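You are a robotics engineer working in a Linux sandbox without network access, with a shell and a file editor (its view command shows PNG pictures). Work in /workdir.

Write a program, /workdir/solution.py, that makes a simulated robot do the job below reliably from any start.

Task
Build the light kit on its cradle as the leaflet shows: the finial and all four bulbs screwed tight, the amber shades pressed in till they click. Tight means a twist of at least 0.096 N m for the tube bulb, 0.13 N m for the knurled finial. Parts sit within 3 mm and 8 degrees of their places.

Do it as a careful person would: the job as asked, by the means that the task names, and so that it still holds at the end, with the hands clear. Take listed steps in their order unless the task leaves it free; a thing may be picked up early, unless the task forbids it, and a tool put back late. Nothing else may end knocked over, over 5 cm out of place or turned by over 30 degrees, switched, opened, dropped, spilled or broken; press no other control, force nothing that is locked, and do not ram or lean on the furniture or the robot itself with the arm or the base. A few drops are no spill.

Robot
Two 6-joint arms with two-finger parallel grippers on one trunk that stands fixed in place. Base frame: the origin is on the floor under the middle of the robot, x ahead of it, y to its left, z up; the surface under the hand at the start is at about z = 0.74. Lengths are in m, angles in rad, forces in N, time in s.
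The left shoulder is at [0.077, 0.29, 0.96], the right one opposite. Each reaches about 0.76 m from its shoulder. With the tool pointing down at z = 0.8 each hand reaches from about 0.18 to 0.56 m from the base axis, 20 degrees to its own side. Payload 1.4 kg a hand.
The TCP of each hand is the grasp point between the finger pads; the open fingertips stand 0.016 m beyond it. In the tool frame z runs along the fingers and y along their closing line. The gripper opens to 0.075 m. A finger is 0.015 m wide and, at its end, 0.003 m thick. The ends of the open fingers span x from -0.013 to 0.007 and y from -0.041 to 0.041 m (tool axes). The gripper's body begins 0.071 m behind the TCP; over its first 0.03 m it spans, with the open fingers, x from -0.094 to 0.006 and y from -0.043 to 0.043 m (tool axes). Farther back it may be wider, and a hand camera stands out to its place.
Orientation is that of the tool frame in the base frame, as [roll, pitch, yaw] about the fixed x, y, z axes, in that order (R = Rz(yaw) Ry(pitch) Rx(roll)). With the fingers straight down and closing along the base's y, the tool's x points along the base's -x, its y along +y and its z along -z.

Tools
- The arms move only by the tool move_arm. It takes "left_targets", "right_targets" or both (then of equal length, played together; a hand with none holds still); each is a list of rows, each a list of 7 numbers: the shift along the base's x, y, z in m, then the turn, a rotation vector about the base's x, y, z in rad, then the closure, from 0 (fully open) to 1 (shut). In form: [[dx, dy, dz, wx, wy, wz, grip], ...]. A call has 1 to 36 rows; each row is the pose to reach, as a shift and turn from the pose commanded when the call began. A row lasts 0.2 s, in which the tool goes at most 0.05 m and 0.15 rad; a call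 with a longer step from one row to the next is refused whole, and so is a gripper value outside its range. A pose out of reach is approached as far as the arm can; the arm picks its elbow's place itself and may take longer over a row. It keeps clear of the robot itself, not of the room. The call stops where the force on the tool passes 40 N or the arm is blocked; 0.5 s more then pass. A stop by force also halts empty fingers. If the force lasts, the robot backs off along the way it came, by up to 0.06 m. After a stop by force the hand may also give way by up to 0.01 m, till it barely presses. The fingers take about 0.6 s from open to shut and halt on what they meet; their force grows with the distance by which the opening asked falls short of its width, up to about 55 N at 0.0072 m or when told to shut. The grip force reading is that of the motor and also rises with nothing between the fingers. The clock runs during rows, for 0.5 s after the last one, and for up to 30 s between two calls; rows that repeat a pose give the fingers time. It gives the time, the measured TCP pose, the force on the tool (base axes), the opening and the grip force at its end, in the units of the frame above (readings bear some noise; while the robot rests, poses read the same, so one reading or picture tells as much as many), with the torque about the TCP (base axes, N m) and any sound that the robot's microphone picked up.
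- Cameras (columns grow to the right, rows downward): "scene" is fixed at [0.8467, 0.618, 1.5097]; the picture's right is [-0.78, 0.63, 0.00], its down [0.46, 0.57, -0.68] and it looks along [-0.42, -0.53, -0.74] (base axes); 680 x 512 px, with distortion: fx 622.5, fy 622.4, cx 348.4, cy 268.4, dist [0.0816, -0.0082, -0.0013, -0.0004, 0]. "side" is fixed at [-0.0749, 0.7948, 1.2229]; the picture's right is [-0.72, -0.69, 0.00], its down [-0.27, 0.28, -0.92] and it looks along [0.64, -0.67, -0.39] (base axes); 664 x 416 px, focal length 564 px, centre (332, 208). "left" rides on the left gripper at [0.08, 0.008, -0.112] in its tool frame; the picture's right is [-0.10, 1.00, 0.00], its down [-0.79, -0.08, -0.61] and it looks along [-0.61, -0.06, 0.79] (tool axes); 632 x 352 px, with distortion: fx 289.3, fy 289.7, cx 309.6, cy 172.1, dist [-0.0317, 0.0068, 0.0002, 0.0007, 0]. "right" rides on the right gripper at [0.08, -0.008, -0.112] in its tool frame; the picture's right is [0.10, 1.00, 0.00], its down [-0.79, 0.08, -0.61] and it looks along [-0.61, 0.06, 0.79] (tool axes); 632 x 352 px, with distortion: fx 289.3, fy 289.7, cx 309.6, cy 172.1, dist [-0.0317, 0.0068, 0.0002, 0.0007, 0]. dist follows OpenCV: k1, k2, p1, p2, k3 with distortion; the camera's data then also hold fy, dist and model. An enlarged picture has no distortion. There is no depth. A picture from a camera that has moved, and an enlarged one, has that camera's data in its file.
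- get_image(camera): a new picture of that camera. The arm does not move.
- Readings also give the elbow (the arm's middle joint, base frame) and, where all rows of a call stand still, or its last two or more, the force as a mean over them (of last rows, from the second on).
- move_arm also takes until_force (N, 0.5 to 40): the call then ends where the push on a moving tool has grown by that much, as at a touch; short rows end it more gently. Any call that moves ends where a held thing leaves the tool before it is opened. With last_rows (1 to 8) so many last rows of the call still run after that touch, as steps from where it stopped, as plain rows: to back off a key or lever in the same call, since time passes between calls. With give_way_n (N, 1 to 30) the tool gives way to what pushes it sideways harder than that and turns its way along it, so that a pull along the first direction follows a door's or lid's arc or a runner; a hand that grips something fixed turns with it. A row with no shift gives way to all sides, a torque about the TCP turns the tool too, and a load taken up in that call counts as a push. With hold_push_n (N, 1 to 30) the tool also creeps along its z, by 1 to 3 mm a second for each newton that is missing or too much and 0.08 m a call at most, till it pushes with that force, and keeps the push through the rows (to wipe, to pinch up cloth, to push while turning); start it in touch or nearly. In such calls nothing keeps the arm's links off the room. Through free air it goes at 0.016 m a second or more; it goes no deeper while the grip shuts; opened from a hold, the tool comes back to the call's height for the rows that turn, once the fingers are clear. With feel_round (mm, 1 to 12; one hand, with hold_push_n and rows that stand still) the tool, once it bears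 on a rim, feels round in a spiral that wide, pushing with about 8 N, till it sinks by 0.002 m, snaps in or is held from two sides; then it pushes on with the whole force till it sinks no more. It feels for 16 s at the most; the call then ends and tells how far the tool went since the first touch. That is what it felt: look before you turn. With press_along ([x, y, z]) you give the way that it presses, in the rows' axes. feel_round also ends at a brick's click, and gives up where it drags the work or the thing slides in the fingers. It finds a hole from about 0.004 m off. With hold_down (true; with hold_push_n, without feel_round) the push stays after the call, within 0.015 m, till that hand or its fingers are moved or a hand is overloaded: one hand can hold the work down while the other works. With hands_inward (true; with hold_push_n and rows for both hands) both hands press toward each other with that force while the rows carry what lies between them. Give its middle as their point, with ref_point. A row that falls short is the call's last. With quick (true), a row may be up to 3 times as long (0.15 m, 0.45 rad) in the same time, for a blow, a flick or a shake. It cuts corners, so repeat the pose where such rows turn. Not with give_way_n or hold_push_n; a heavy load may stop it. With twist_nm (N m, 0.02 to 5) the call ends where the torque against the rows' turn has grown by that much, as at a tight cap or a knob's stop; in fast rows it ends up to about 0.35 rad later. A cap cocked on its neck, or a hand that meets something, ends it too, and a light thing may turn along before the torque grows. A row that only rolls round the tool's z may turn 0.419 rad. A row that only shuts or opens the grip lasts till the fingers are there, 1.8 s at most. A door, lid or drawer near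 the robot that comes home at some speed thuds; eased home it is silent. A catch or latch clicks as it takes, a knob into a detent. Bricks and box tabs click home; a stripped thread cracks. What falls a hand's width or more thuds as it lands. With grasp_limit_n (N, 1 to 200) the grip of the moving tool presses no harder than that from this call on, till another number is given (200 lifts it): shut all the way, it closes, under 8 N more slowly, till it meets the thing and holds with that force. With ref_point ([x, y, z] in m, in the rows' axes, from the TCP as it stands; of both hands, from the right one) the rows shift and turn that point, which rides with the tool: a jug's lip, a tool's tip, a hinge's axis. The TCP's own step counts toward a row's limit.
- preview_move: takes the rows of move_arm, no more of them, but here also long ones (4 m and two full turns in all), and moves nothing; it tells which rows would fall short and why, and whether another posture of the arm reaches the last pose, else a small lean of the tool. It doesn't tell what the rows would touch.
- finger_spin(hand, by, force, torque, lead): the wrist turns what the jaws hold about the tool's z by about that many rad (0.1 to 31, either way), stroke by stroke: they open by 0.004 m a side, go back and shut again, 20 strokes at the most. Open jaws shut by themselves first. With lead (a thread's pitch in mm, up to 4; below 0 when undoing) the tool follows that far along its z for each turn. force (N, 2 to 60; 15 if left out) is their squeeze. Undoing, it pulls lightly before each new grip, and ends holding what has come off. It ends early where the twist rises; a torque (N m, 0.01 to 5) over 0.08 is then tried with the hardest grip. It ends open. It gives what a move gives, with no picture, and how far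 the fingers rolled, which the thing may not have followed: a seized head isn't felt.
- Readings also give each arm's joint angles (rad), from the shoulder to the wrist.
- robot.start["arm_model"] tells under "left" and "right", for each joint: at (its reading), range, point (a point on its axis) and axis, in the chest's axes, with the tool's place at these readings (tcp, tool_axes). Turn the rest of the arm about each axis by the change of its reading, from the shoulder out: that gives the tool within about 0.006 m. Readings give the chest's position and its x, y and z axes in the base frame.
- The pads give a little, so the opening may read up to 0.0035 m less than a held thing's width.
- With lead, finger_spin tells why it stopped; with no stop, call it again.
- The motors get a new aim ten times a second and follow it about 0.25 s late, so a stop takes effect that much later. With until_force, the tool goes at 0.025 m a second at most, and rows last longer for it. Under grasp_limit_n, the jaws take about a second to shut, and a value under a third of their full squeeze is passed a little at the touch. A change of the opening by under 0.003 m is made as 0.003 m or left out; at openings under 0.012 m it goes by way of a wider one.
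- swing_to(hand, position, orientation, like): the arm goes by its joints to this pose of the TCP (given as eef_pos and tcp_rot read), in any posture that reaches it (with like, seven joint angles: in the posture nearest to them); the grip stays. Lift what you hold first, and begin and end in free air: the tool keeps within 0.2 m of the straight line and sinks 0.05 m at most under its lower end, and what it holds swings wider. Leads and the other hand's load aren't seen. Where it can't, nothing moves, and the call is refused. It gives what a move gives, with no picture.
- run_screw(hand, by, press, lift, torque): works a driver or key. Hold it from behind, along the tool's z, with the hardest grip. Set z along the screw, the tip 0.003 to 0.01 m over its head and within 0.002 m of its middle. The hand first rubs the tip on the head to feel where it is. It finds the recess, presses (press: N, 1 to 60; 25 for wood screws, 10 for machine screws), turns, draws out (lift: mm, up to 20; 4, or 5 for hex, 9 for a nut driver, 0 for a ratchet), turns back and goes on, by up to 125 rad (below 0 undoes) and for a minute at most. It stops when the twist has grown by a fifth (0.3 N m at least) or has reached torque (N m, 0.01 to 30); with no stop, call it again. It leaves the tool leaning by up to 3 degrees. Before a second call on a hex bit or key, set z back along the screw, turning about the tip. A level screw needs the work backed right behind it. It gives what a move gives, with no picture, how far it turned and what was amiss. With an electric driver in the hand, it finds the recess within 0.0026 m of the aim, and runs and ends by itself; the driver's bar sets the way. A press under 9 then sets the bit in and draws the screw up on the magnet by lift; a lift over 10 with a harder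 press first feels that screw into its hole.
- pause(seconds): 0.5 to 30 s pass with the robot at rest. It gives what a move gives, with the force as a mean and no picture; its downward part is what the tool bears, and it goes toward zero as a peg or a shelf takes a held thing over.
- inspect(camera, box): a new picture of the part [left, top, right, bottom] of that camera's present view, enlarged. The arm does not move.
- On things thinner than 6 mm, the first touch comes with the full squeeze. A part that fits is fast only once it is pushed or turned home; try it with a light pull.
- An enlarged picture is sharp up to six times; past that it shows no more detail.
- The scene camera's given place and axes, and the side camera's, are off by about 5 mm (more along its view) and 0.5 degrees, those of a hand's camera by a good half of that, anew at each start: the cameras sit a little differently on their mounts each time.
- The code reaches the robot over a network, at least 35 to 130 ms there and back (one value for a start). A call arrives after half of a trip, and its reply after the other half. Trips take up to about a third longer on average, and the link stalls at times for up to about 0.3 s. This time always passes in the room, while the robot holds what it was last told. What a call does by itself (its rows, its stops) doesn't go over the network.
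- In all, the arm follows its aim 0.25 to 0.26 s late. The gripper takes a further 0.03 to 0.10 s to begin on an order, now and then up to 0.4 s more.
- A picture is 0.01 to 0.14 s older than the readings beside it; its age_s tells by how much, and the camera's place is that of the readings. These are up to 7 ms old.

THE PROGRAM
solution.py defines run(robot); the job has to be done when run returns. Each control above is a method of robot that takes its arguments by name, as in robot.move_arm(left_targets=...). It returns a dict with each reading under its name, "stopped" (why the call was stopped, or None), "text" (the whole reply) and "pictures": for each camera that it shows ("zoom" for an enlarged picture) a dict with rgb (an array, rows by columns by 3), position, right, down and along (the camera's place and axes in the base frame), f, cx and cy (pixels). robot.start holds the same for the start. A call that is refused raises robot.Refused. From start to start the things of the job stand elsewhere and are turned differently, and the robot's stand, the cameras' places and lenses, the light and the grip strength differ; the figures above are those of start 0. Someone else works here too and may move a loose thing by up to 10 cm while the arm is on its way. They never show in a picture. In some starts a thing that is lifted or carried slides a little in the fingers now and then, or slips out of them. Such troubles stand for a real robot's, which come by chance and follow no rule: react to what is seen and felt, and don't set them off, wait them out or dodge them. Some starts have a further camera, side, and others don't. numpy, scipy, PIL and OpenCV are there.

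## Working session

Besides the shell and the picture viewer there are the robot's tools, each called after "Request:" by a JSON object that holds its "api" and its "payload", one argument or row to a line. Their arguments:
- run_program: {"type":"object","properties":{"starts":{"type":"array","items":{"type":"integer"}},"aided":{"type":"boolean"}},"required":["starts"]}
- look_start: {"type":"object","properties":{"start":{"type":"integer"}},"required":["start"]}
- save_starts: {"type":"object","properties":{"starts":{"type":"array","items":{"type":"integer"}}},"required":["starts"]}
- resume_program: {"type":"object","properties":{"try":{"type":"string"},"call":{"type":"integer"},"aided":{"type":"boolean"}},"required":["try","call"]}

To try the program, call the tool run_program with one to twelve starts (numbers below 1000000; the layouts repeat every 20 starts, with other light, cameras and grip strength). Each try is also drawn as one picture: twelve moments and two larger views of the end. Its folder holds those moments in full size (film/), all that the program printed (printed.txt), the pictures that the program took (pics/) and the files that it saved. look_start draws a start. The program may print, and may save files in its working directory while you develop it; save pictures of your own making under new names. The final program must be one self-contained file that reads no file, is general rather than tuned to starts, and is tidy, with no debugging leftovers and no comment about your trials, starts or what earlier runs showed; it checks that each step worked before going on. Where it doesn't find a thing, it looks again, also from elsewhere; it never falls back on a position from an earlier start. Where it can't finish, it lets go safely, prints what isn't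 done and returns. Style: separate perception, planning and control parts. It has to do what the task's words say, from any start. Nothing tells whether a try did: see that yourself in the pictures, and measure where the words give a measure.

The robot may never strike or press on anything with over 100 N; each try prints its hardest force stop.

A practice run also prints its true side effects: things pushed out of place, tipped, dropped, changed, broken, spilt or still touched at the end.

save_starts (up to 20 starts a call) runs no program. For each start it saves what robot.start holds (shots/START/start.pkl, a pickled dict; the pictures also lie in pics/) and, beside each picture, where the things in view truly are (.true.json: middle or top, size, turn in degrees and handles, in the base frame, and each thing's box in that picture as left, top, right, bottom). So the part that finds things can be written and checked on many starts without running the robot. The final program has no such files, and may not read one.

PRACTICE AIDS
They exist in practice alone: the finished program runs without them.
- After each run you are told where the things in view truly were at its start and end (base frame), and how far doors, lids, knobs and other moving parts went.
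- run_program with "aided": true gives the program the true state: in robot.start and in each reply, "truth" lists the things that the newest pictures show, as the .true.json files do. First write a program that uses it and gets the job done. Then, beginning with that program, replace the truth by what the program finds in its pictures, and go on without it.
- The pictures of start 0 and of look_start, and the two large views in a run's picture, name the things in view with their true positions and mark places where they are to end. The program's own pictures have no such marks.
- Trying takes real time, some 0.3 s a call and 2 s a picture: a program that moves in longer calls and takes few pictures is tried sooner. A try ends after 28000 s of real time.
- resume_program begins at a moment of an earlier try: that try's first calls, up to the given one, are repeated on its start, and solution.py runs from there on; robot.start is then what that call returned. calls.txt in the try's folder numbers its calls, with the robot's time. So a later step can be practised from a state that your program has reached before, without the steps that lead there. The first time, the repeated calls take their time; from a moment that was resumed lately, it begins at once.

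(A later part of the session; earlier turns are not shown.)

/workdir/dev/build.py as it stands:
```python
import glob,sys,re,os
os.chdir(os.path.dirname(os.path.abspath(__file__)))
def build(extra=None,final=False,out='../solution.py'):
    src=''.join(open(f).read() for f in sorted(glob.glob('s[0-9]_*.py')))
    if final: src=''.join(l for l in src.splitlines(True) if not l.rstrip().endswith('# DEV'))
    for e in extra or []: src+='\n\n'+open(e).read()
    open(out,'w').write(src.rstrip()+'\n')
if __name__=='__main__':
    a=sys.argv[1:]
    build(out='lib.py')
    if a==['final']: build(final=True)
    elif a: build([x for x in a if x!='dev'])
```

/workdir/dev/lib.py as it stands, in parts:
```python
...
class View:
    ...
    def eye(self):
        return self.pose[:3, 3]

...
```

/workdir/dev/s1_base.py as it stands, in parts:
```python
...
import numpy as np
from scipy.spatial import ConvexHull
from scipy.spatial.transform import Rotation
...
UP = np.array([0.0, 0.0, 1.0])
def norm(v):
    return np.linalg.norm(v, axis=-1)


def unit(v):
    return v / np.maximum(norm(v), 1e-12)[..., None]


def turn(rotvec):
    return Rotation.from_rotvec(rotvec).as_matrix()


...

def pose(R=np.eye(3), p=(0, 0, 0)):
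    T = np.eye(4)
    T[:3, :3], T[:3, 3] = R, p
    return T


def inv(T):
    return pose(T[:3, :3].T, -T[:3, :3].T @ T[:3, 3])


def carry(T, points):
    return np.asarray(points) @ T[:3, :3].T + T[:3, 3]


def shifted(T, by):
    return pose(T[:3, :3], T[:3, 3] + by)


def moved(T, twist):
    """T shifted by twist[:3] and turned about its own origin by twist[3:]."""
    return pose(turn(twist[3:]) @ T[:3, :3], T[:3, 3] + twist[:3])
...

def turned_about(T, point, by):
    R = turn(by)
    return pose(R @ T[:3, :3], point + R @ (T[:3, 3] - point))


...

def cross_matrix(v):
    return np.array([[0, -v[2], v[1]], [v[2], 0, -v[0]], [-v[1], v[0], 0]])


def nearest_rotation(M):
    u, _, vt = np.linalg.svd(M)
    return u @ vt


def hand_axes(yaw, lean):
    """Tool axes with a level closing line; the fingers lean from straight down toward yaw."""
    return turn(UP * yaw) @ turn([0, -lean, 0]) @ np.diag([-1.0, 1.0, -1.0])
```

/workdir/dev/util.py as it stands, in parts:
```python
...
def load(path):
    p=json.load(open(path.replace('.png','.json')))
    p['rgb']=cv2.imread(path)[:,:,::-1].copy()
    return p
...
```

View /workdir/tmp/a.png

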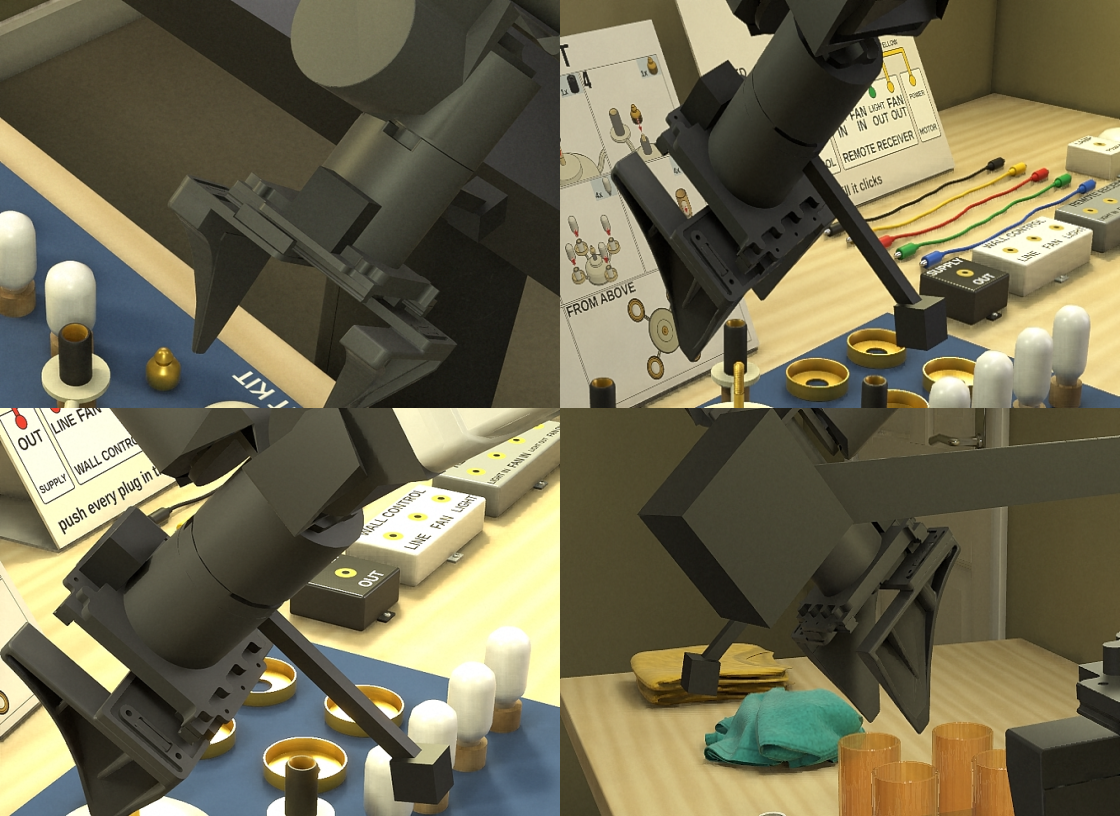

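```bash
cd /workdir && cat > solution.py <<'E'
import numpy as np, pickle, os
from scipy.spatial.transform import Rotation as Rot
np.set_printoptions(precision=1,suppress=True,linewidth=170)
R0=np.diag([-1.,1,-1])
def ori(psi,th): return Rot.from_euler('ZY',[np.radians(psi),-np.radians(th)]).as_matrix()@R0
LOG=[]
def run(robot):
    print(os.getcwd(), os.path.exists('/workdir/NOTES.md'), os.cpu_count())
    st=dict(robot.start); h='left'
    def pose(r): return np.array(r[h+'_eef_pos']),Rot.from_euler('xyz',r[h+'_tcp_rot']).as_matrix()
    cmd=list(pose(st))
    def note(tag,r):
        p,R=pose(r); LOG.append(dict(tag=tag,cmd=list(cmd),read={k:v for k,v in r.items() if k!='pictures'}))
    def move(tag,p,R=None,g=0,hold=0,**kw):
        cp,cR=cmd; R=cR if R is None else R
        d=np.array(p)-cp; w=Rot.from_matrix(R@cR.T).as_rotvec()
        n=int(max(1,np.ceil(np.linalg.norm(d)/0.03),np.ceil(np.linalg.norm(w)/0.1)))
        rows=[list(d*k/n)+list(w*k/n)+[g] for k in range(1,n+1)]
        rows+=[rows[-1]]*hold
        r=robot.move_arm(left_targets=rows,**kw)
        cmd[:]=np.array(p,float),R
        note(tag,r); return r
    def step(tag,d,**kw): return move(tag,cmd[0]+np.array(d)*1e-3,**kw)
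    def wait(tag,s=1): note(tag,robot.pause(seconds=s))
    move('go',[.45,.2,1.0],ori(-20,25))
    move('go',[.58,.09,.89],ori(-20,35)); wait('w',.5); wait('w',.5); wait('w',1); wait('w',2)
    for ax in range(3):
        for s in (1,1,1,1,1,1,-1,-1,-1,-1,-1,-1): step('xyz'[ax]+'%+d'%s,np.eye(3)[ax]*s)
        wait('w',2)
    for k in range(3):
        step('up',[0,0,20]); wait('w',1)
        for j in range(4): step('dn',[0,0,-5])
        wait('w',1)
    move('go',[.45,.2,.95],ori(0,10),g=1)
    move('go',[.37,.28,.88],ori(0,10),g=1)
    move('go',[.37,.28,.79],ori(0,10),g=1); wait('w',1)
    r=step('touch',[0,0,-40],g=1,until_force=4); print(r['text']); wait('w',1)
    cmd[:]=pose(r)
    step('zero',[0,0,0],g=1,hold=2)
    for k in range(8): step('press',[0,0,-2],g=1,hold=2)
    for k in range(12): step('back',[0,0,2],g=1,hold=2)
    r=step('push',[0,0,0],g=1,hold=14,hold_push_n=10); print(r['text']); wait('w',1)
    for k in range(6): step('back',[0,0,2],g=1,hold=2)
    step('up',[0,0,60],g=1)
    pickle.dump(LOG,open('log.pkl','wb'))
E
```

```text
(no output)
```

Request:
{"api": "run_program", "payload": {
  "starts": [0,1]
}}

```text
start 0: the program ran to its end; ended at 117 s after 102 calls; force stops 0; side effects: none; picture: runs/006_start0/film.png
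truly, at the start (base frame, m): shade cup middle [0.593, -0.02, 0.755], turned -90.0 degrees; socket sleeve middle [0.413, 0.47, 0.766], turned -90.0 degrees; shade cup middle [0.593, -0.11, 0.755], turned -90.0 degrees; socket sleeve middle [0.413, 0.412, 0.766], turned -90.0 degrees; shade cup middle [0.503, -0.02, 0.755], turned -90.0 degrees; socket sleeve middle [0.413, 0.354, 0.766], turned -90.0 degrees; shade cup middle [0.503, -0.11, 0.755], turned -90.0 degrees; socket sleeve middle [0.413, 0.296, 0.766], turned -90.0 degrees; center cap middle [0.383, 0.16, 0.756], turned -90.0 degrees; finial neck middle [0.383, 0.228, 0.76], turned -90.0 degrees; tube bulb middle [0.413, 0.035, 0.79], turned 90.0 degrees; amber shade middle [0.593, 0.43, 0.799], turned 90.0 degrees; tube bulb middle [0.413, -0.028, 0.79], turned 90.0 degrees; amber shade middle [0.593, 0.335, 0.799], turned 90.0 degrees; tube bulb middle [0.413, -0.091, 0.79], turned 90.0 degrees; amber shade middle [0.498, 0.43, 0.799], turned 90.0 degrees
truly, at the end (base frame, m): shade cup middle [0.593, -0.02, 0.755], turned -90.0 degrees; socket sleeve middle [0.413, 0.47, 0.766], turned -90.0 degrees; shade cup middle [0.593, -0.11, 0.755], turned -90.0 degrees; socket sleeve middle [0.413, 0.412, 0.766], turned -90.0 degrees; shade cup middle [0.503, -0.02, 0.755], turned -90.0 degrees; socket sleeve middle [0.413, 0.354, 0.766], turned -90.0 degrees; shade cup middle [0.503, -0.11, 0.755], turned -90.0 degrees; socket sleeve middle [0.413, 0.296, 0.766], turned -90.0 degrees; center cap middle [0.383, 0.16, 0.756], turned -90.0 degrees; finial neck middle [0.383, 0.228, 0.76], turned -90.0 degrees; tube bulb middle [0.413, 0.035, 0.79], turned 90.0 degrees; amber shade middle [0.593, 0.43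, 0.799], turned 90.0 degrees; tube bulb middle [0.413, -0.028, 0.79], turned 90.0 degrees; amber shade middle [0.593, 0.335, 0.799], turned 90.0 degrees; tube bulb middle [0.413, -0.091, 0.79], turned 90.0 degrees; amber shade middle [0.498, 0.43, 0.799], turned 90.0 degrees
/workdir/runs/006_start0 True 2
time: 77.0
left_eef_pos: [0.3708, 0.2809, 0.7651]
left_tcp_rot: [3.134, 0.176, 3.14]
left_contact_force: [0.0, 0.4, -0.2]
left_ft_torque: [-0.02, -0.03, -0.01]
left_grip_width: 0.0
left_gripper_force: 37.3
left_joint angles: [0.063, 0.476, 0.0, 2.157, 0.332, 1.588, 0.059]
left_elbow: [0.2012, 0.2909, 1.1949]
right_eef_pos: [0.3071, -0.1284, 0.9878]
right_tcp_rot: [3.136, -0.002, -3.136]
right_contact_force: [0.0, -0.1, -0.1]
right_ft_torque: [0.02, 0.01, -0.02]
right_grip_width: 0.0749
right_gripper_force: 0.0
right_joint angles: [0.531, 0.253, 0.0, 1.51, 1.379, 1.566, 0.525]
right_elbow: [0.1339, -0.257, 1.2161]
left joints allow a turn about the tool's z of: [2.269, -2.094]
chest position: [-0.0001, -0.0002, 0.96]
chest axes: [[1.0, 0.0, 0.0], [0.0, 1.0, 0.0], [0.0, 0.0, 1.0]]
stopped in row 2 (left hand): the force on the tool changed by as much as was asked; the commanded pose now lies on the row's line, as far along as the tool got
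time: 107.4
left_eef_pos: [0.3703, 0.2802, 0.7644]
left_tcp_rot: [3.135, 0.169, 3.138]
left_contact_force: [-3.0, -0.1, 9.6]
left_mean force: [-2.19, 0.36, 8.01]
left_ft_torque: [0.01, 0.08, 0.02]
left_grip_width: 0.0
left_gripper_force: 37.0
left_joint angles: [0.065, 0.483, 0.0, 2.152, 0.339, 1.588, 0.059]
left_elbow: [0.2019, 0.291, 1.194]
right_eef_pos: [0.3071, -0.1284, 0.9878]
right_tcp_rot: [3.136, -0.002, -3.136]
right_contact_force: [-0.4, 0.6, -0.1]
right_mean force: [0.04, 0.04, 0.02]
right_ft_torque: [0.0, 0.0, 0.03]
right_grip_width: 0.0749
right_gripper_force: 0.1
right_joint angles: [0.531, 0.253, 0.0, 1.51, 1.379, 1.566, 0.525]
right_elbow: [0.1339, -0.257, 1.2161]
left joints allow a turn about the tool's z of: [2.269, -2.094]
chest position: [-0.0002, -0.0003, 0.96]
chest axes: [[1.0, 0.0, 0.0002], [0.0, 1.0, 0.0001], [-0.0002, -0.0001, 1.0]]

start 1: the program ran to its end; ended at 117 s after 102 calls; force stops 0; side effects: none; picture: runs/006_start1/film.png
truly, at the start (base frame, m): shade cup middle [0.593, -0.02, 0.755], turned -90.0 degrees; socket sleeve middle [0.413, 0.47, 0.766], turned -90.0 degrees; shade cup middle [0.593, -0.11, 0.755], turned -90.0 degrees; socket sleeve middle [0.413, 0.412, 0.766], turned -90.0 degrees; shade cup middle [0.503, -0.02, 0.755], turned -90.0 degrees; socket sleeve middle [0.413, 0.354, 0.766], turned -90.0 degrees; shade cup middle [0.503, -0.11, 0.755], turned -90.0 degrees; socket sleeve middle [0.413, 0.296, 0.766], turned -90.0 degrees; center cap middle [0.383, 0.16, 0.756], turned -90.0 degrees; finial neck middle [0.383, 0.228, 0.76], turned -90.0 degrees; tube bulb middle [0.413, 0.035, 0.79], turned 90.0 degrees; amber shade middle [0.593, 0.43, 0.799], turned 90.0 degrees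; tube bulb middle [0.413, -0.028, 0.79], turned 90.0 degrees; amber shade middle [0.593, 0.335, 0.799], turned 90.0 degrees; tube bulb middle [0.413, -0.091, 0.79], turned 90.0 degrees; amber shade middle [0.498, 0.43, 0.799], turned 90.0 degrees
truly, at the end (base frame, m): shade cup middle [0.593, -0.02, 0.755], turned -90.0 degrees; socket sleeve middle [0.413, 0.47, 0.766], turned -90.0 degrees; shade cup middle [0.593, -0.11, 0.755], turned -90.0 degrees; socket sleeve middle [0.413, 0.412, 0.766], turned -90.0 degrees; shade cup middle [0.503, -0.02, 0.755], turned -90.0 degrees; socket sleeve middle [0.413, 0.354, 0.766], turned -90.0 degrees; shade cup middle [0.503, -0.11, 0.755], turned -90.0 degrees; socket sleeve middle [0.413, 0.296, 0.766], turned -90.0 degrees; center cap middle [0.383, 0.16, 0.756], turned -90.0 degrees; finial neck middle [0.383, 0.228, 0.76], turned -90.0 degrees; tube bulb middle [0.413, 0.035, 0.79], turned 90.0 degrees; amber shade middle [0.593, 0.43, 0.799], turned 90.0 degrees; tube bulb middle [0.413, -0.028, 0.79], turned 90.0 degrees; amber shade middle [0.593, 0.335, 0.799], turned 90.0 degrees; tube bulb middle [0.413, -0.091, 0.79], turned 90.0 degrees; amber shade middle [0.498, 0.43, 0.799], turned 90.0 degrees
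/workdir/runs/006_start1 True 2
time: 77.0
left_eef_pos: [0.3718, 0.2794, 0.7665]
left_tcp_rot: [3.134, 0.18, 3.14]
left_contact_force: [0.6, 0.5, 0.6]
left_ft_torque: [-0.01, -0.01, -0.03]
left_grip_width: 0.0
left_gripper_force: 44.1
left_joint angles: [0.066, 0.473, 0.0, 2.155, 0.333, 1.59, 0.065]
left_elbow: [0.1998, 0.291, 1.1952]
right_eef_pos: [0.2543, -0.1014, 1.0233]
right_tcp_rot: [-3.14, 0.002, -3.138]
right_contact_force: [-0.3, 0.1, -0.2]
right_ft_torque: [0.0, 0.02, 0.02]
right_grip_width: 0.075
right_gripper_force: 0.1
right_joint angles: [0.696, 0.159, 0.0, 1.482, 1.501, 1.574, 0.693]
right_elbow: [0.107, -0.26, 1.2213]
left joints allow a turn about the tool's z of: [2.269, -2.094]
chest position: [-0.0001, -0.0001, 0.9599]
chest axes: [[1.0, 0.0, 0.0], [0.0, 1.0, 0.0], [0.0, 0.0, 1.0]]
stopped in row 2 (left hand): the force on the tool changed by as much as was asked; the commanded pose now lies on the row's line, as far along as the tool got
time: 107.5
left_eef_pos: [0.3719, 0.2803, 0.765]
left_tcp_rot: [3.135, 0.169, 3.142]
left_contact_force: [-1.9, -0.8, 10.2]
left_mean force: [-1.83, 0.02, 8.03]
left_ft_torque: [0.0, 0.03, -0.02]
left_grip_width: 0.0
left_gripper_force: 44.4
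left_joint angles: [0.065, 0.485, 0.0, 2.145, 0.342, 1.588, 0.063]
left_elbow: [0.2029, 0.2909, 1.1941]
right_eef_pos: [0.2543, -0.1014, 1.0233]
right_tcp_rot: [-3.14, 0.002, -3.138]
right_contact_force: [-0.4, -0.1, 0.3]
right_mean force: [0.0, -0.1, -0.07]
right_ft_torque: [-0.02, -0.02, 0.04]
right_grip_width: 0.075
right_gripper_force: 0.0
right_joint angles: [0.696, 0.159, 0.0, 1.482, 1.501, 1.573, 0.693]
right_elbow: [0.107, -0.26, 1.2213]
left joints allow a turn about the tool's z of: [2.269, -2.094]
chest position: [-0.0002, -0.0002, 0.9599]
chest axes: [[1.0, 0.0, 0.0002], [0.0, 1.0, 0.0001], [-0.0002, -0.0001, 1.0]]
```

```bash
cd /workdir && python3 - <<'E'
import pickle,sys,numpy as np
from scipy.spatial.transform import Rotation as Rot
np.set_printoptions(precision=1,suppress=True,linewidth=170)
L=pickle.load(open('runs/006_start0/log.pkl','rb'))
p0=np.array([.58,.09,.89])
for i,l in enumerate(L):
    r=l['read']; 
    if l['tag']=='go' and i>5: p0=l['cmd'][0]
    if 50<i<63: continue
    e=Rot.from_matrix(Rot.from_euler('xyz',r['left_tcp_rot']).as_matrix()@l['cmd'][1].T).as_rotvec()
    print(l['tag'],'%.1f'%r['time'],(l['cmd'][0]-p0)*1000,(np.array(r['left_eef_pos'])-p0)*1000,np.degrees(e) if i%4==0 else '',np.array(r.get('left_mean force',r['left_contact_force'])))
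E
```

```text
go 1.8 [-130.  110.  110.] [-131.8  110.3  109.7] [0.2 0.4 0. ] [-1.3  0.3 -1.1]
go 3.8 [0. 0. 0.] [-2.4  2.2  0.6]  [-1.3  1.4 -0.3]
w 4.9 [0. 0. 0.] [-2.5  2.   0.7]  [-1.   0.3 -0. ]
w 6.0 [0. 0. 0.] [-2.4  2.   0.8]  [-0.8  0.7 -0.1]
w 7.5 [0. 0. 0.] [-2.4  1.9  0.8] [ 0.2  0.3 -0.1] [-0.9  0.2  0.2]
w 10.1 [0. 0. 0.] [-2.3  1.8  0.9]  [-0.7  0.5 -0.1]
x+1 10.9 [1. 0. 0.] [-0.4  1.3  0.6]  [ 0.2  0.4 -0.7]
x+1 11.7 [2. 0. 0.] [ 1.4 -0.1  1.2]  [-2.2  1.2 -0.6]
x+1 12.5 [3. 0. 0.] [2.8 0.7 1.4] [ 0.  -0.1 -0.1] [-3.2  0.6 -1.3]
x+1 13.3 [4. 0. 0.] [ 3.7 -0.1  1.4]  [-0.6  0.5 -0.9]
x+1 14.1 [5. 0. 0.] [ 5.  -0.1  1.4]  [-0.9  1.1 -0.2]
x+1 14.9 [6. 0. 0.] [ 6.1 -0.9  1.6]  [-0.6  1.4 -0.7]
x-1 15.7 [5. 0. 0.] [ 6.2 -0.7  1.8] [-0.  -0.3 -0. ] [-0.7  0.6  0.1]
x-1 16.5 [4. 0. 0.] [ 4.7 -0.6  0.3]  [ 0.7 -0.4 -0.4]
x-1 17.3 [3. 0. 0.] [ 4.5 -0.7 -0.4]  [ 0.4 -0.1  0.3]
x-1 18.1 [2. 0. 0.] [ 2.   0.2 -3.2]  [ 1.1 -0.3  0.9]
x-1 18.9 [1. 0. 0.] [ 1.3  0.5 -3.5] [ 0.2  0.5 -0.2] [ 1.1  0.  -0.1]
x-1 19.7 [0. 0. 0.] [-0.3  0.4 -3.5]  [ 1.2  0.  -0.2]
w 22.3 [0. 0. 0.] [-0.4  0.4 -3.7]  [ 0.8 -0.2  0.2]
y+1 23.1 [0. 1. 0.] [-0.9  1.5 -3.3]  [-0.1 -0.3  0.4]
y+1 23.9 [0. 2. 0.] [-0.8  1.9 -3.2] [ 0.3  0.5 -0.2] [ 1.1 -0.4  0.2]
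y+1 24.6 [0. 3. 0.] [-0.8  2.4 -3.5]  [-0.9  0.   0.2]
y+1 25.4 [0. 4. 0.] [-1.1  3.  -3. ]  [ 0.8 -0.6  0.7]
y+1 26.2 [0. 5. 0.] [-0.8  3.9 -3.6]  [0.9 0.2 0.9]
y+1 27.0 [0. 6. 0.] [-0.5  4.8 -3.4] [0.3 0.4 0. ] [ 0.1  0.2 -0.4]
y-1 27.8 [0. 5. 0.] [-0.7  4.4 -3.4]  [ 0.8  1.7 -0.6]
y-1 28.6 [0. 4. 0.] [-0.7  4.3 -3.4]  [0.1 0.2 0.5]
y-1 29.4 [0. 3. 0.] [-1.   3.5 -3.4]  [-0.2  0.3  0.4]
y-1 30.2 [0. 2. 0.] [-1.3  2.8 -3.2] [ 0.3  0.4 -0.1] [-0.2 -0.5  0.4]
y-1 31.0 [0. 1. 0.] [-1.3  2.2 -3.3]  [-0.5 -0.1 -0.2]
y-1 31.8 [0. 0. 0.] [-0.2  1.  -1.5]  [ 0.   0.2 -0.4]
w 34.4 [0. 0. 0.] [-0.1  1.  -1.4]  [-0.5  0.3 -0. ]
z+1 35.2 [0. 0. 1.] [-0.3  0.8 -1. ] [ 0.2  0.1 -0.1] [-0.5  0.1  0. ]
z+1 36.0 [0. 0. 2.] [-0.4  0.8 -0.8]  [-0.4  0.4 -0.3]
z+1 36.8 [0. 0. 3.] [-0.4  0.8  0.4]  [-0.6  0.   0.2]
z+1 37.6 [0. 0. 4.] [0.  0.7 1.5]  [-0.9  0.  -0.2]
z+1 38.6 [0. 0. 5.] [0.7 1.1 3.6] [ 0.1  0.1 -0.1] [ 1.4 -0.1  0.6]
z+1 39.4 [0. 0. 6.] [0.3 0.5 3.4]  [ 0.8  0.5 -0.4]
z-1 40.2 [0. 0. 5.] [0.2 0.5 3.4]  [-0.6 -0.4  0.7]
z-1 41.0 [0. 0. 4.] [0.2 0.5 3.3]  [ 0.7 -0.5  0.7]
z-1 41.8 [0. 0. 3.] [0.2 0.7 2.8] [ 0.2  0.  -0.1] [ 0.2 -0.7  0.7]
z-1 42.6 [0. 0. 2.] [-0.3  0.8  1.1]  [ 0.8 -1.   0.3]
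z-1 43.4 [0. 0. 1.] [-0.1  0.5  1.2]  [ 0.5 -0.4  0.6]
z-1 44.2 [0. 0. 0.] [0.3 0.6 1.3]  [ 1.6 -2.1  0.2]
w 46.8 [0. 0. 0.] [-0.1  0.5  0.1] [ 0.2  0.1 -0.1] [ 0.3 -0.4  0.1]
up 47.6 [ 0.  0. 20.] [-1.1  0.6 14. ]  [ 1.2 -1.2  0.7]
w 49.2 [ 0.  0. 20.] [-0.9  0.9 13.6]  [ 0.   0.1 -0.1]
dn 50.0 [ 0.  0. 15.] [ 0.   0.1 13.4]  [ 2.1 -1.2 -0.2]
dn 50.8 [ 0.  0. 10.] [-1.2  1.4  7.6] [ 0.3  0.4 -0.1] [-2.2  0.1  0.1]
dn 51.6 [0. 0. 5.] [-0.9  0.6  4.6]  [0.5 0.2 0.5]
dn 52.4 [0. 0. 0.] [-0.4 -0.1  1.8]  [ 1.1 -0.8  0.1]
dn 66.1 [0. 0. 5.] [-0.7  0.5  6.9]  [-1.4  1.  -0.8]
dn 66.9 [0. 0. 0.] [0.3 0.  3.2] [ 0.  -0.1 -0.1] [-1.4  0.9 -0.8]
w 68.5 [0. 0. 0.] [ 0.2 -0.3  3.4]  [-0.3  0.1  0.1]
go 70.5 [0. 0. 0.] [ 1.3 -2.2 -2.8]  [ 1.3 -0.5  0.4]
go 72.1 [0. 0. 0.] [-0.3  0.1  0.2]  [ 1.5 -0.4  0. ]
go 73.3 [0. 0. 0.] [1.5 0.8 2.3] [ 0.4 -0.4 -0. ] [ 1.1 -0.5  0.2]
w 74.9 [0. 0. 0.] [1.7 0.8 2.2]  [ 0.1 -0.2  0.3]
touch 77.0 [  0.   0. -40.] [  0.8   0.9 -24.9]  [ 0.   0.4 -0.2]
w 78.6 [  0.   0. -40.] [  0.8   0.9 -24.9]  [ 0.  -0.2  0.3]
zero 79.8 [  0.8   0.9 -24.9] [  0.8   0.9 -24.9] [0. 0. 0.] [-0.1  0.1  0.4]
press 81.0 [  0.8   0.9 -26.9] [  0.7   0.5 -25. ]  [0.1 0.1 1.7]
press 82.2 [  0.8   0.9 -28.9] [  0.6   0.2 -24.8]  [-0.1  0.2  3.7]
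press 83.4 [  0.8   0.9 -30.9] [  0.6   0.5 -24.9]  [-0.4 -0.2  4.8]
press 84.6 [  0.8   0.9 -32.9] [  0.6   0.5 -25. ] [-0.  -0.  -0.1] [-1.1  0.4  6.4]
press 85.8 [  0.8   0.9 -34.9] [  0.6   0.4 -25.2]  [-1.5  0.3  7.8]
press 87.0 [  0.8   0.9 -36.9] [  0.6   0.4 -25.2]  [-1.6  0.1  9.2]
press 88.2 [  0.8   0.9 -38.9] [  0.7   0.4 -25.6]  [-2.2  0.5 11. ]
press 89.4 [  0.8   0.9 -40.9] [  0.7   0.4 -25.7] [-0.  -0.  -0.1] [-2.5  0.3 12.4]
back 90.6 [  0.8   0.9 -38.9] [  0.7   0.4 -25.6]  [-1.5  0.  11.3]
back 91.8 [  0.8   0.9 -36.9] [  0.7   0.4 -25.5]  [-1.6  0.  10.6]
back 93.0 [  0.8   0.9 -34.9] [  0.7   0.4 -25.4]  [-1.8 -0.1  8.6]
back 94.2 [  0.8   0.9 -32.9] [  0.7   0.4 -25.3] [-0.  -0.  -0.1] [-1.1  0.1  7. ]
back 95.4 [  0.8   0.9 -30.9] [  0.8   0.3 -25.1]  [-0.9  0.   5.6]
back 96.6 [  0.8   0.9 -28.9] [  0.8   0.2 -24.9]  [-0.3 -0.1  3.7]
back 97.8 [  0.8   0.9 -26.9] [  0.8   0.2 -24.8]  [ 0.1 -0.3  2.2]
back 99.0 [  0.8   0.9 -24.9] [  0.8   0.2 -24.7] [-0.  -0.  -0.1] [ 0.3 -0.1  0.1]
back 100.2 [  0.8   0.9 -22.9] [ -0.3   0.2 -24.3]  [ 0.2 -0.1 -0.4]
back 101.4 [  0.8   0.9 -20.9] [ -0.5   0.4 -23.1]  [ 0.6  0.1 -0.9]
back 102.6 [  0.8   0.9 -18.9] [ -1.    0.4 -21. ]  [-0.1 -0.4 -0.4]
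back 103.8 [  0.8   0.9 -16.9] [ -0.9   0.6 -19.1] [-0.1  0.2 -0.1] [ 0.5 -0.  -0.6]
push 107.4 [  0.8   0.9 -16.9] [  0.3   0.2 -25.6]  [-2.2  0.4  8. ]
w 109.0 [  0.8   0.9 -16.9] [  0.3   0.2 -25.6]  [-2.8  0.7 10.1]
back 110.2 [  0.8   0.9 -14.9] [  0.3   0.2 -25.4]  [-2.2  0.2  7.3]
back 111.3 [  0.8   0.9 -12.9] [  0.4   0.6 -25.3] [-0.1  0.5 -0.1] [-2.1  0.5  4.8]
back 112.5 [  0.8   0.9 -10.9] [  0.4   0.3 -25.2]  [-1.4  0.3  3.6]
back 113.7 [ 0.8  0.9 -8.9] [  0.5   0.2 -25.1]  [-1.1  0.3  1. ]
back 114.9 [ 0.8  0.9 -6.9] [  0.6   0.3 -25.1]  [-0.9  0.5  1.2]
back 116.1 [ 0.8  0.9 -4.9] [  0.7   0.2 -25. ] [-0.1  0.4 -0.1] [-0.7 -0.3  0.9]
up 117.1 [ 0.8  0.9 55.1] [ 2.5  1.  31.9]  [-0.5  0.5 -1.6]
```

```bash
cd /workdir
python3 - <<'E'
import re
s=open('/workdir/dev/s1_base.py').read()
s=s.replace('''def pose(R=np.eye(3), p=(0, 0, 0)):
    T = np.eye(4)
    T[:3, :3], T[:3, 3] = R, p
    return T
''','''def pose(R=np.eye(3), p=(0, 0, 0)):
    T = np.zeros(np.broadcast_shapes(np.shape(R)[:-2], np.shape(p)[:-1]) + (4, 4))
    T[..., :3, :3], T[..., :3, 3], T[..., 3, 3] = R, p, 1
    return T
''')
s=s.replace('''def carry(T, points):
    return np.asarray(points) @ T[:3, :3].T + T[:3, 3]


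def shifted(T, by):
    return pose(T[:3, :3], T[:3, 3] + by)
''','''def carry(T, points):
    """The points as pose T places them; a stack of poses gives a stack of results."""
    points = np.asarray(points)
    origin = T[..., :3, 3] if points.ndim == 1 else T[..., None, :3, 3]
    return points @ np.swapaxes(T[..., :3, :3], -1, -2) + origin


def shifted(T, by):
    return pose(T[..., :3, :3], T[..., :3, 3] + by)
''')
s=s.replace('''def turned_about(T, point, by):
    R = turn(by)
    return pose(R @ T[:3, :3], point + R @ (T[:3, 3] - point))
''','''def hinge(point, by):
    """The motion that turns about a point by a rotation vector."""
    R = turn(by)
    return pose(R, point - R @ point)
''')
s=s.replace('''def cross_matrix(v):
    return np.array([[0, -v[2], v[1]], [v[2], 0, -v[0]], [-v[1], v[0], 0]])
''','''def angle_about(axis, a, b):
    """The angle by which direction a has to turn about an axis to face like b."""
    return np.arctan2((axis * np.cross(a, b)).sum(-1), (a * b).sum(-1) - (a * axis).sum(-1) * (b * axis).sum(-1))


def twist_map(R, origin):
    """Turns a twist about `origin`, given in the axes R, into one about the world's origin."""
    return np.block([[R, np.cross(origin, R.T).T], [np.zeros((3, 3)), R]])
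''')
s=s.replace('''    return turn(UP * yaw) @ turn([0, -lean, 0]) @ np.diag([-1.0, 1.0, -1.0])
''','''    return turn(np.multiply.outer(yaw, UP)) @ turn([0, -lean, 0]) @ np.diag([-1.0, 1.0, -1.0])
''')
s=s.replace("from scipy.spatial import ConvexHull","from scipy.linalg import block_diag\nfrom scipy.spatial import ConvexHull")
open('/workdir/dev/s1_base.py','w').write(s)
s=open('/workdir/dev/s2_models.py').read()
s=re.sub(r'def arc\(.*?\n\n\n','',s,flags=re.S)
s+='''

class Linkage:
    """The six joints of an arm, in the base frame: a swing, three parallel hinges, and two at the wrist."""
    JOINTS = [0, 1, 3, 4, 5, 6]
    WEIGHTS = (15.0, 10.0, 4.0, 8.0)    # N: upper arm, forearm, wrist, hand

    def __init__(self, model, chest):
        self.rest, self.range = (np.array(model[key], float)[self.JOINTS] for key in ("at", "range"))
        self.points = carry(chest, np.array(model["point"])[self.JOINTS])
        self.axes = unit(np.array(model["axis"], float)[self.JOINTS]) @ chest[:3, :3].T
        self.home = chest @ pose(nearest_rotation(np.array(model["tool_axes"]).T), model["tcp"])
        self.wrist = self.points[5] + self.axes[5] * ((self.points[4] - self.points[5]) @ self.axes[5])

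    def forward(self, angles):
        """The tool's pose, and a point and the direction of each joint's axis."""
        T, points, axes = np.eye(4), [], []
        for point, axis, angle in zip(self.points, self.axes, angles - self.rest):
            points.append(carry(T, point))
            axes.append(T[:3, :3] @ axis)
            T = T @ hinge(point, axis * angle)
        return T @ self.home, np.array(points), np.array(axes)

    def loads(self, angles):
        """The torque that the arm's own weight puts on each joint."""
        tool, p, axes = self.forward(angles)
        centres = np.array([(p[1] + p[2]) / 2, (p[2] + p[3]) / 2, p[4], carry(tool, (-0.044, 0, -0.11))])
        moments = np.cross(centres - p[:, None], -UP) * np.array(self.WEIGHTS)[:, None]
        borne = np.array([1, 2, 3, 5]) >= np.arange(6)[:, None]
        return ((moments * borne[..., None]).sum(1) * axes).sum(1)

    def inverse(self, tools):
        """Joint angles for a stack of tool poses, and how far the elbow is bent (0: out of reach)."""
        p, a = self.points, self.axes
        motion = tools @ inv(self.home)
        swing = angle_about(a[0], self.wrist - p[0], carry(motion, self.wrist) - p[0])
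        motion = hinge(p[0], -swing[:, None] * a[0]) @ motion
        finger_way = motion[:, :3, :3] @ a[5]
        pitch = angle_about(a[1], a[5], finger_way)
        tilt = turn(pitch[:, None] * a[1])
        side = angle_about(tilt @ a[4], tilt @ a[5], finger_way)
        roll = angle_about(finger_way, tilt @ a[4], motion[:, :3, :3] @ a[4])
        span = carry(motion, self.wrist) - tilt @ (self.wrist - p[3]) - p[1]
        upper, fore = p[2] - p[1], p[3] - p[2]
        bend = np.arccos(np.clip((norm(span) ** 2 - upper @ upper - fore @ fore) / (2 * norm(upper) * norm(fore)), -1, 1))
        elbow = bend - angle_about(a[1], upper, fore)
        lift = angle_about(a[1], upper + turn(elbow[:, None] * a[1]) @ fore, span)
        return self.rest + np.c_[swing, lift, elbow, pitch - lift - elbow, side, roll], bend
'''
open('/workdir/dev/s2_models.py','w').write(s)
E
python3 dev/build.py && cat > dev/t.py <<'E'
from geo import *
st=pickle.load(open('/workdir/shots/0/start.pkl','rb'))
L=pickle.load(open('/workdir/runs/005_start0/log.pkl','rb'))
for h in ('left','right'):
    k=Linkage(st['arm_model'][h],pose(np.array(st['chest axes']).T,st['chest position']))
    R=[l['read'] for l in L if l['hand']==h and l['tag']=='full']
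    T=np.array([pose(Rotation.from_euler('xyz',r[h+'_tcp_rot']).as_matrix(),r[h+'_eef_pos']) for r in R])
    q,b=k.inverse(T); Q=np.array([r[h+'_joint angles'] for r in R])[:,k.JOINTS]
    print(np.abs(q-Q).max(0)*1000,b, k.loads(Q[3]))
E
cd dev && python3 t.py
```

```text
[1.36 1.52 3.69 1.91 1.57 1.84] [1.19 1.4  1.39 1.44 1.51 1.64 1.33 1.13 1.34 1.27 1.1  1.86 1.64 1.5  1.44 1.21 1.72 1.46 1.65 1.4 ] [0.   6.87 4.64 0.41 0.15 0.  ]
[0.73 1.38 2.06 1.93 0.77 1.44] [1.32 1.57 1.56 1.55 1.6  1.7  1.73 1.58] [0.   8.27 4.83 0.93 0.09 0.  ]
```

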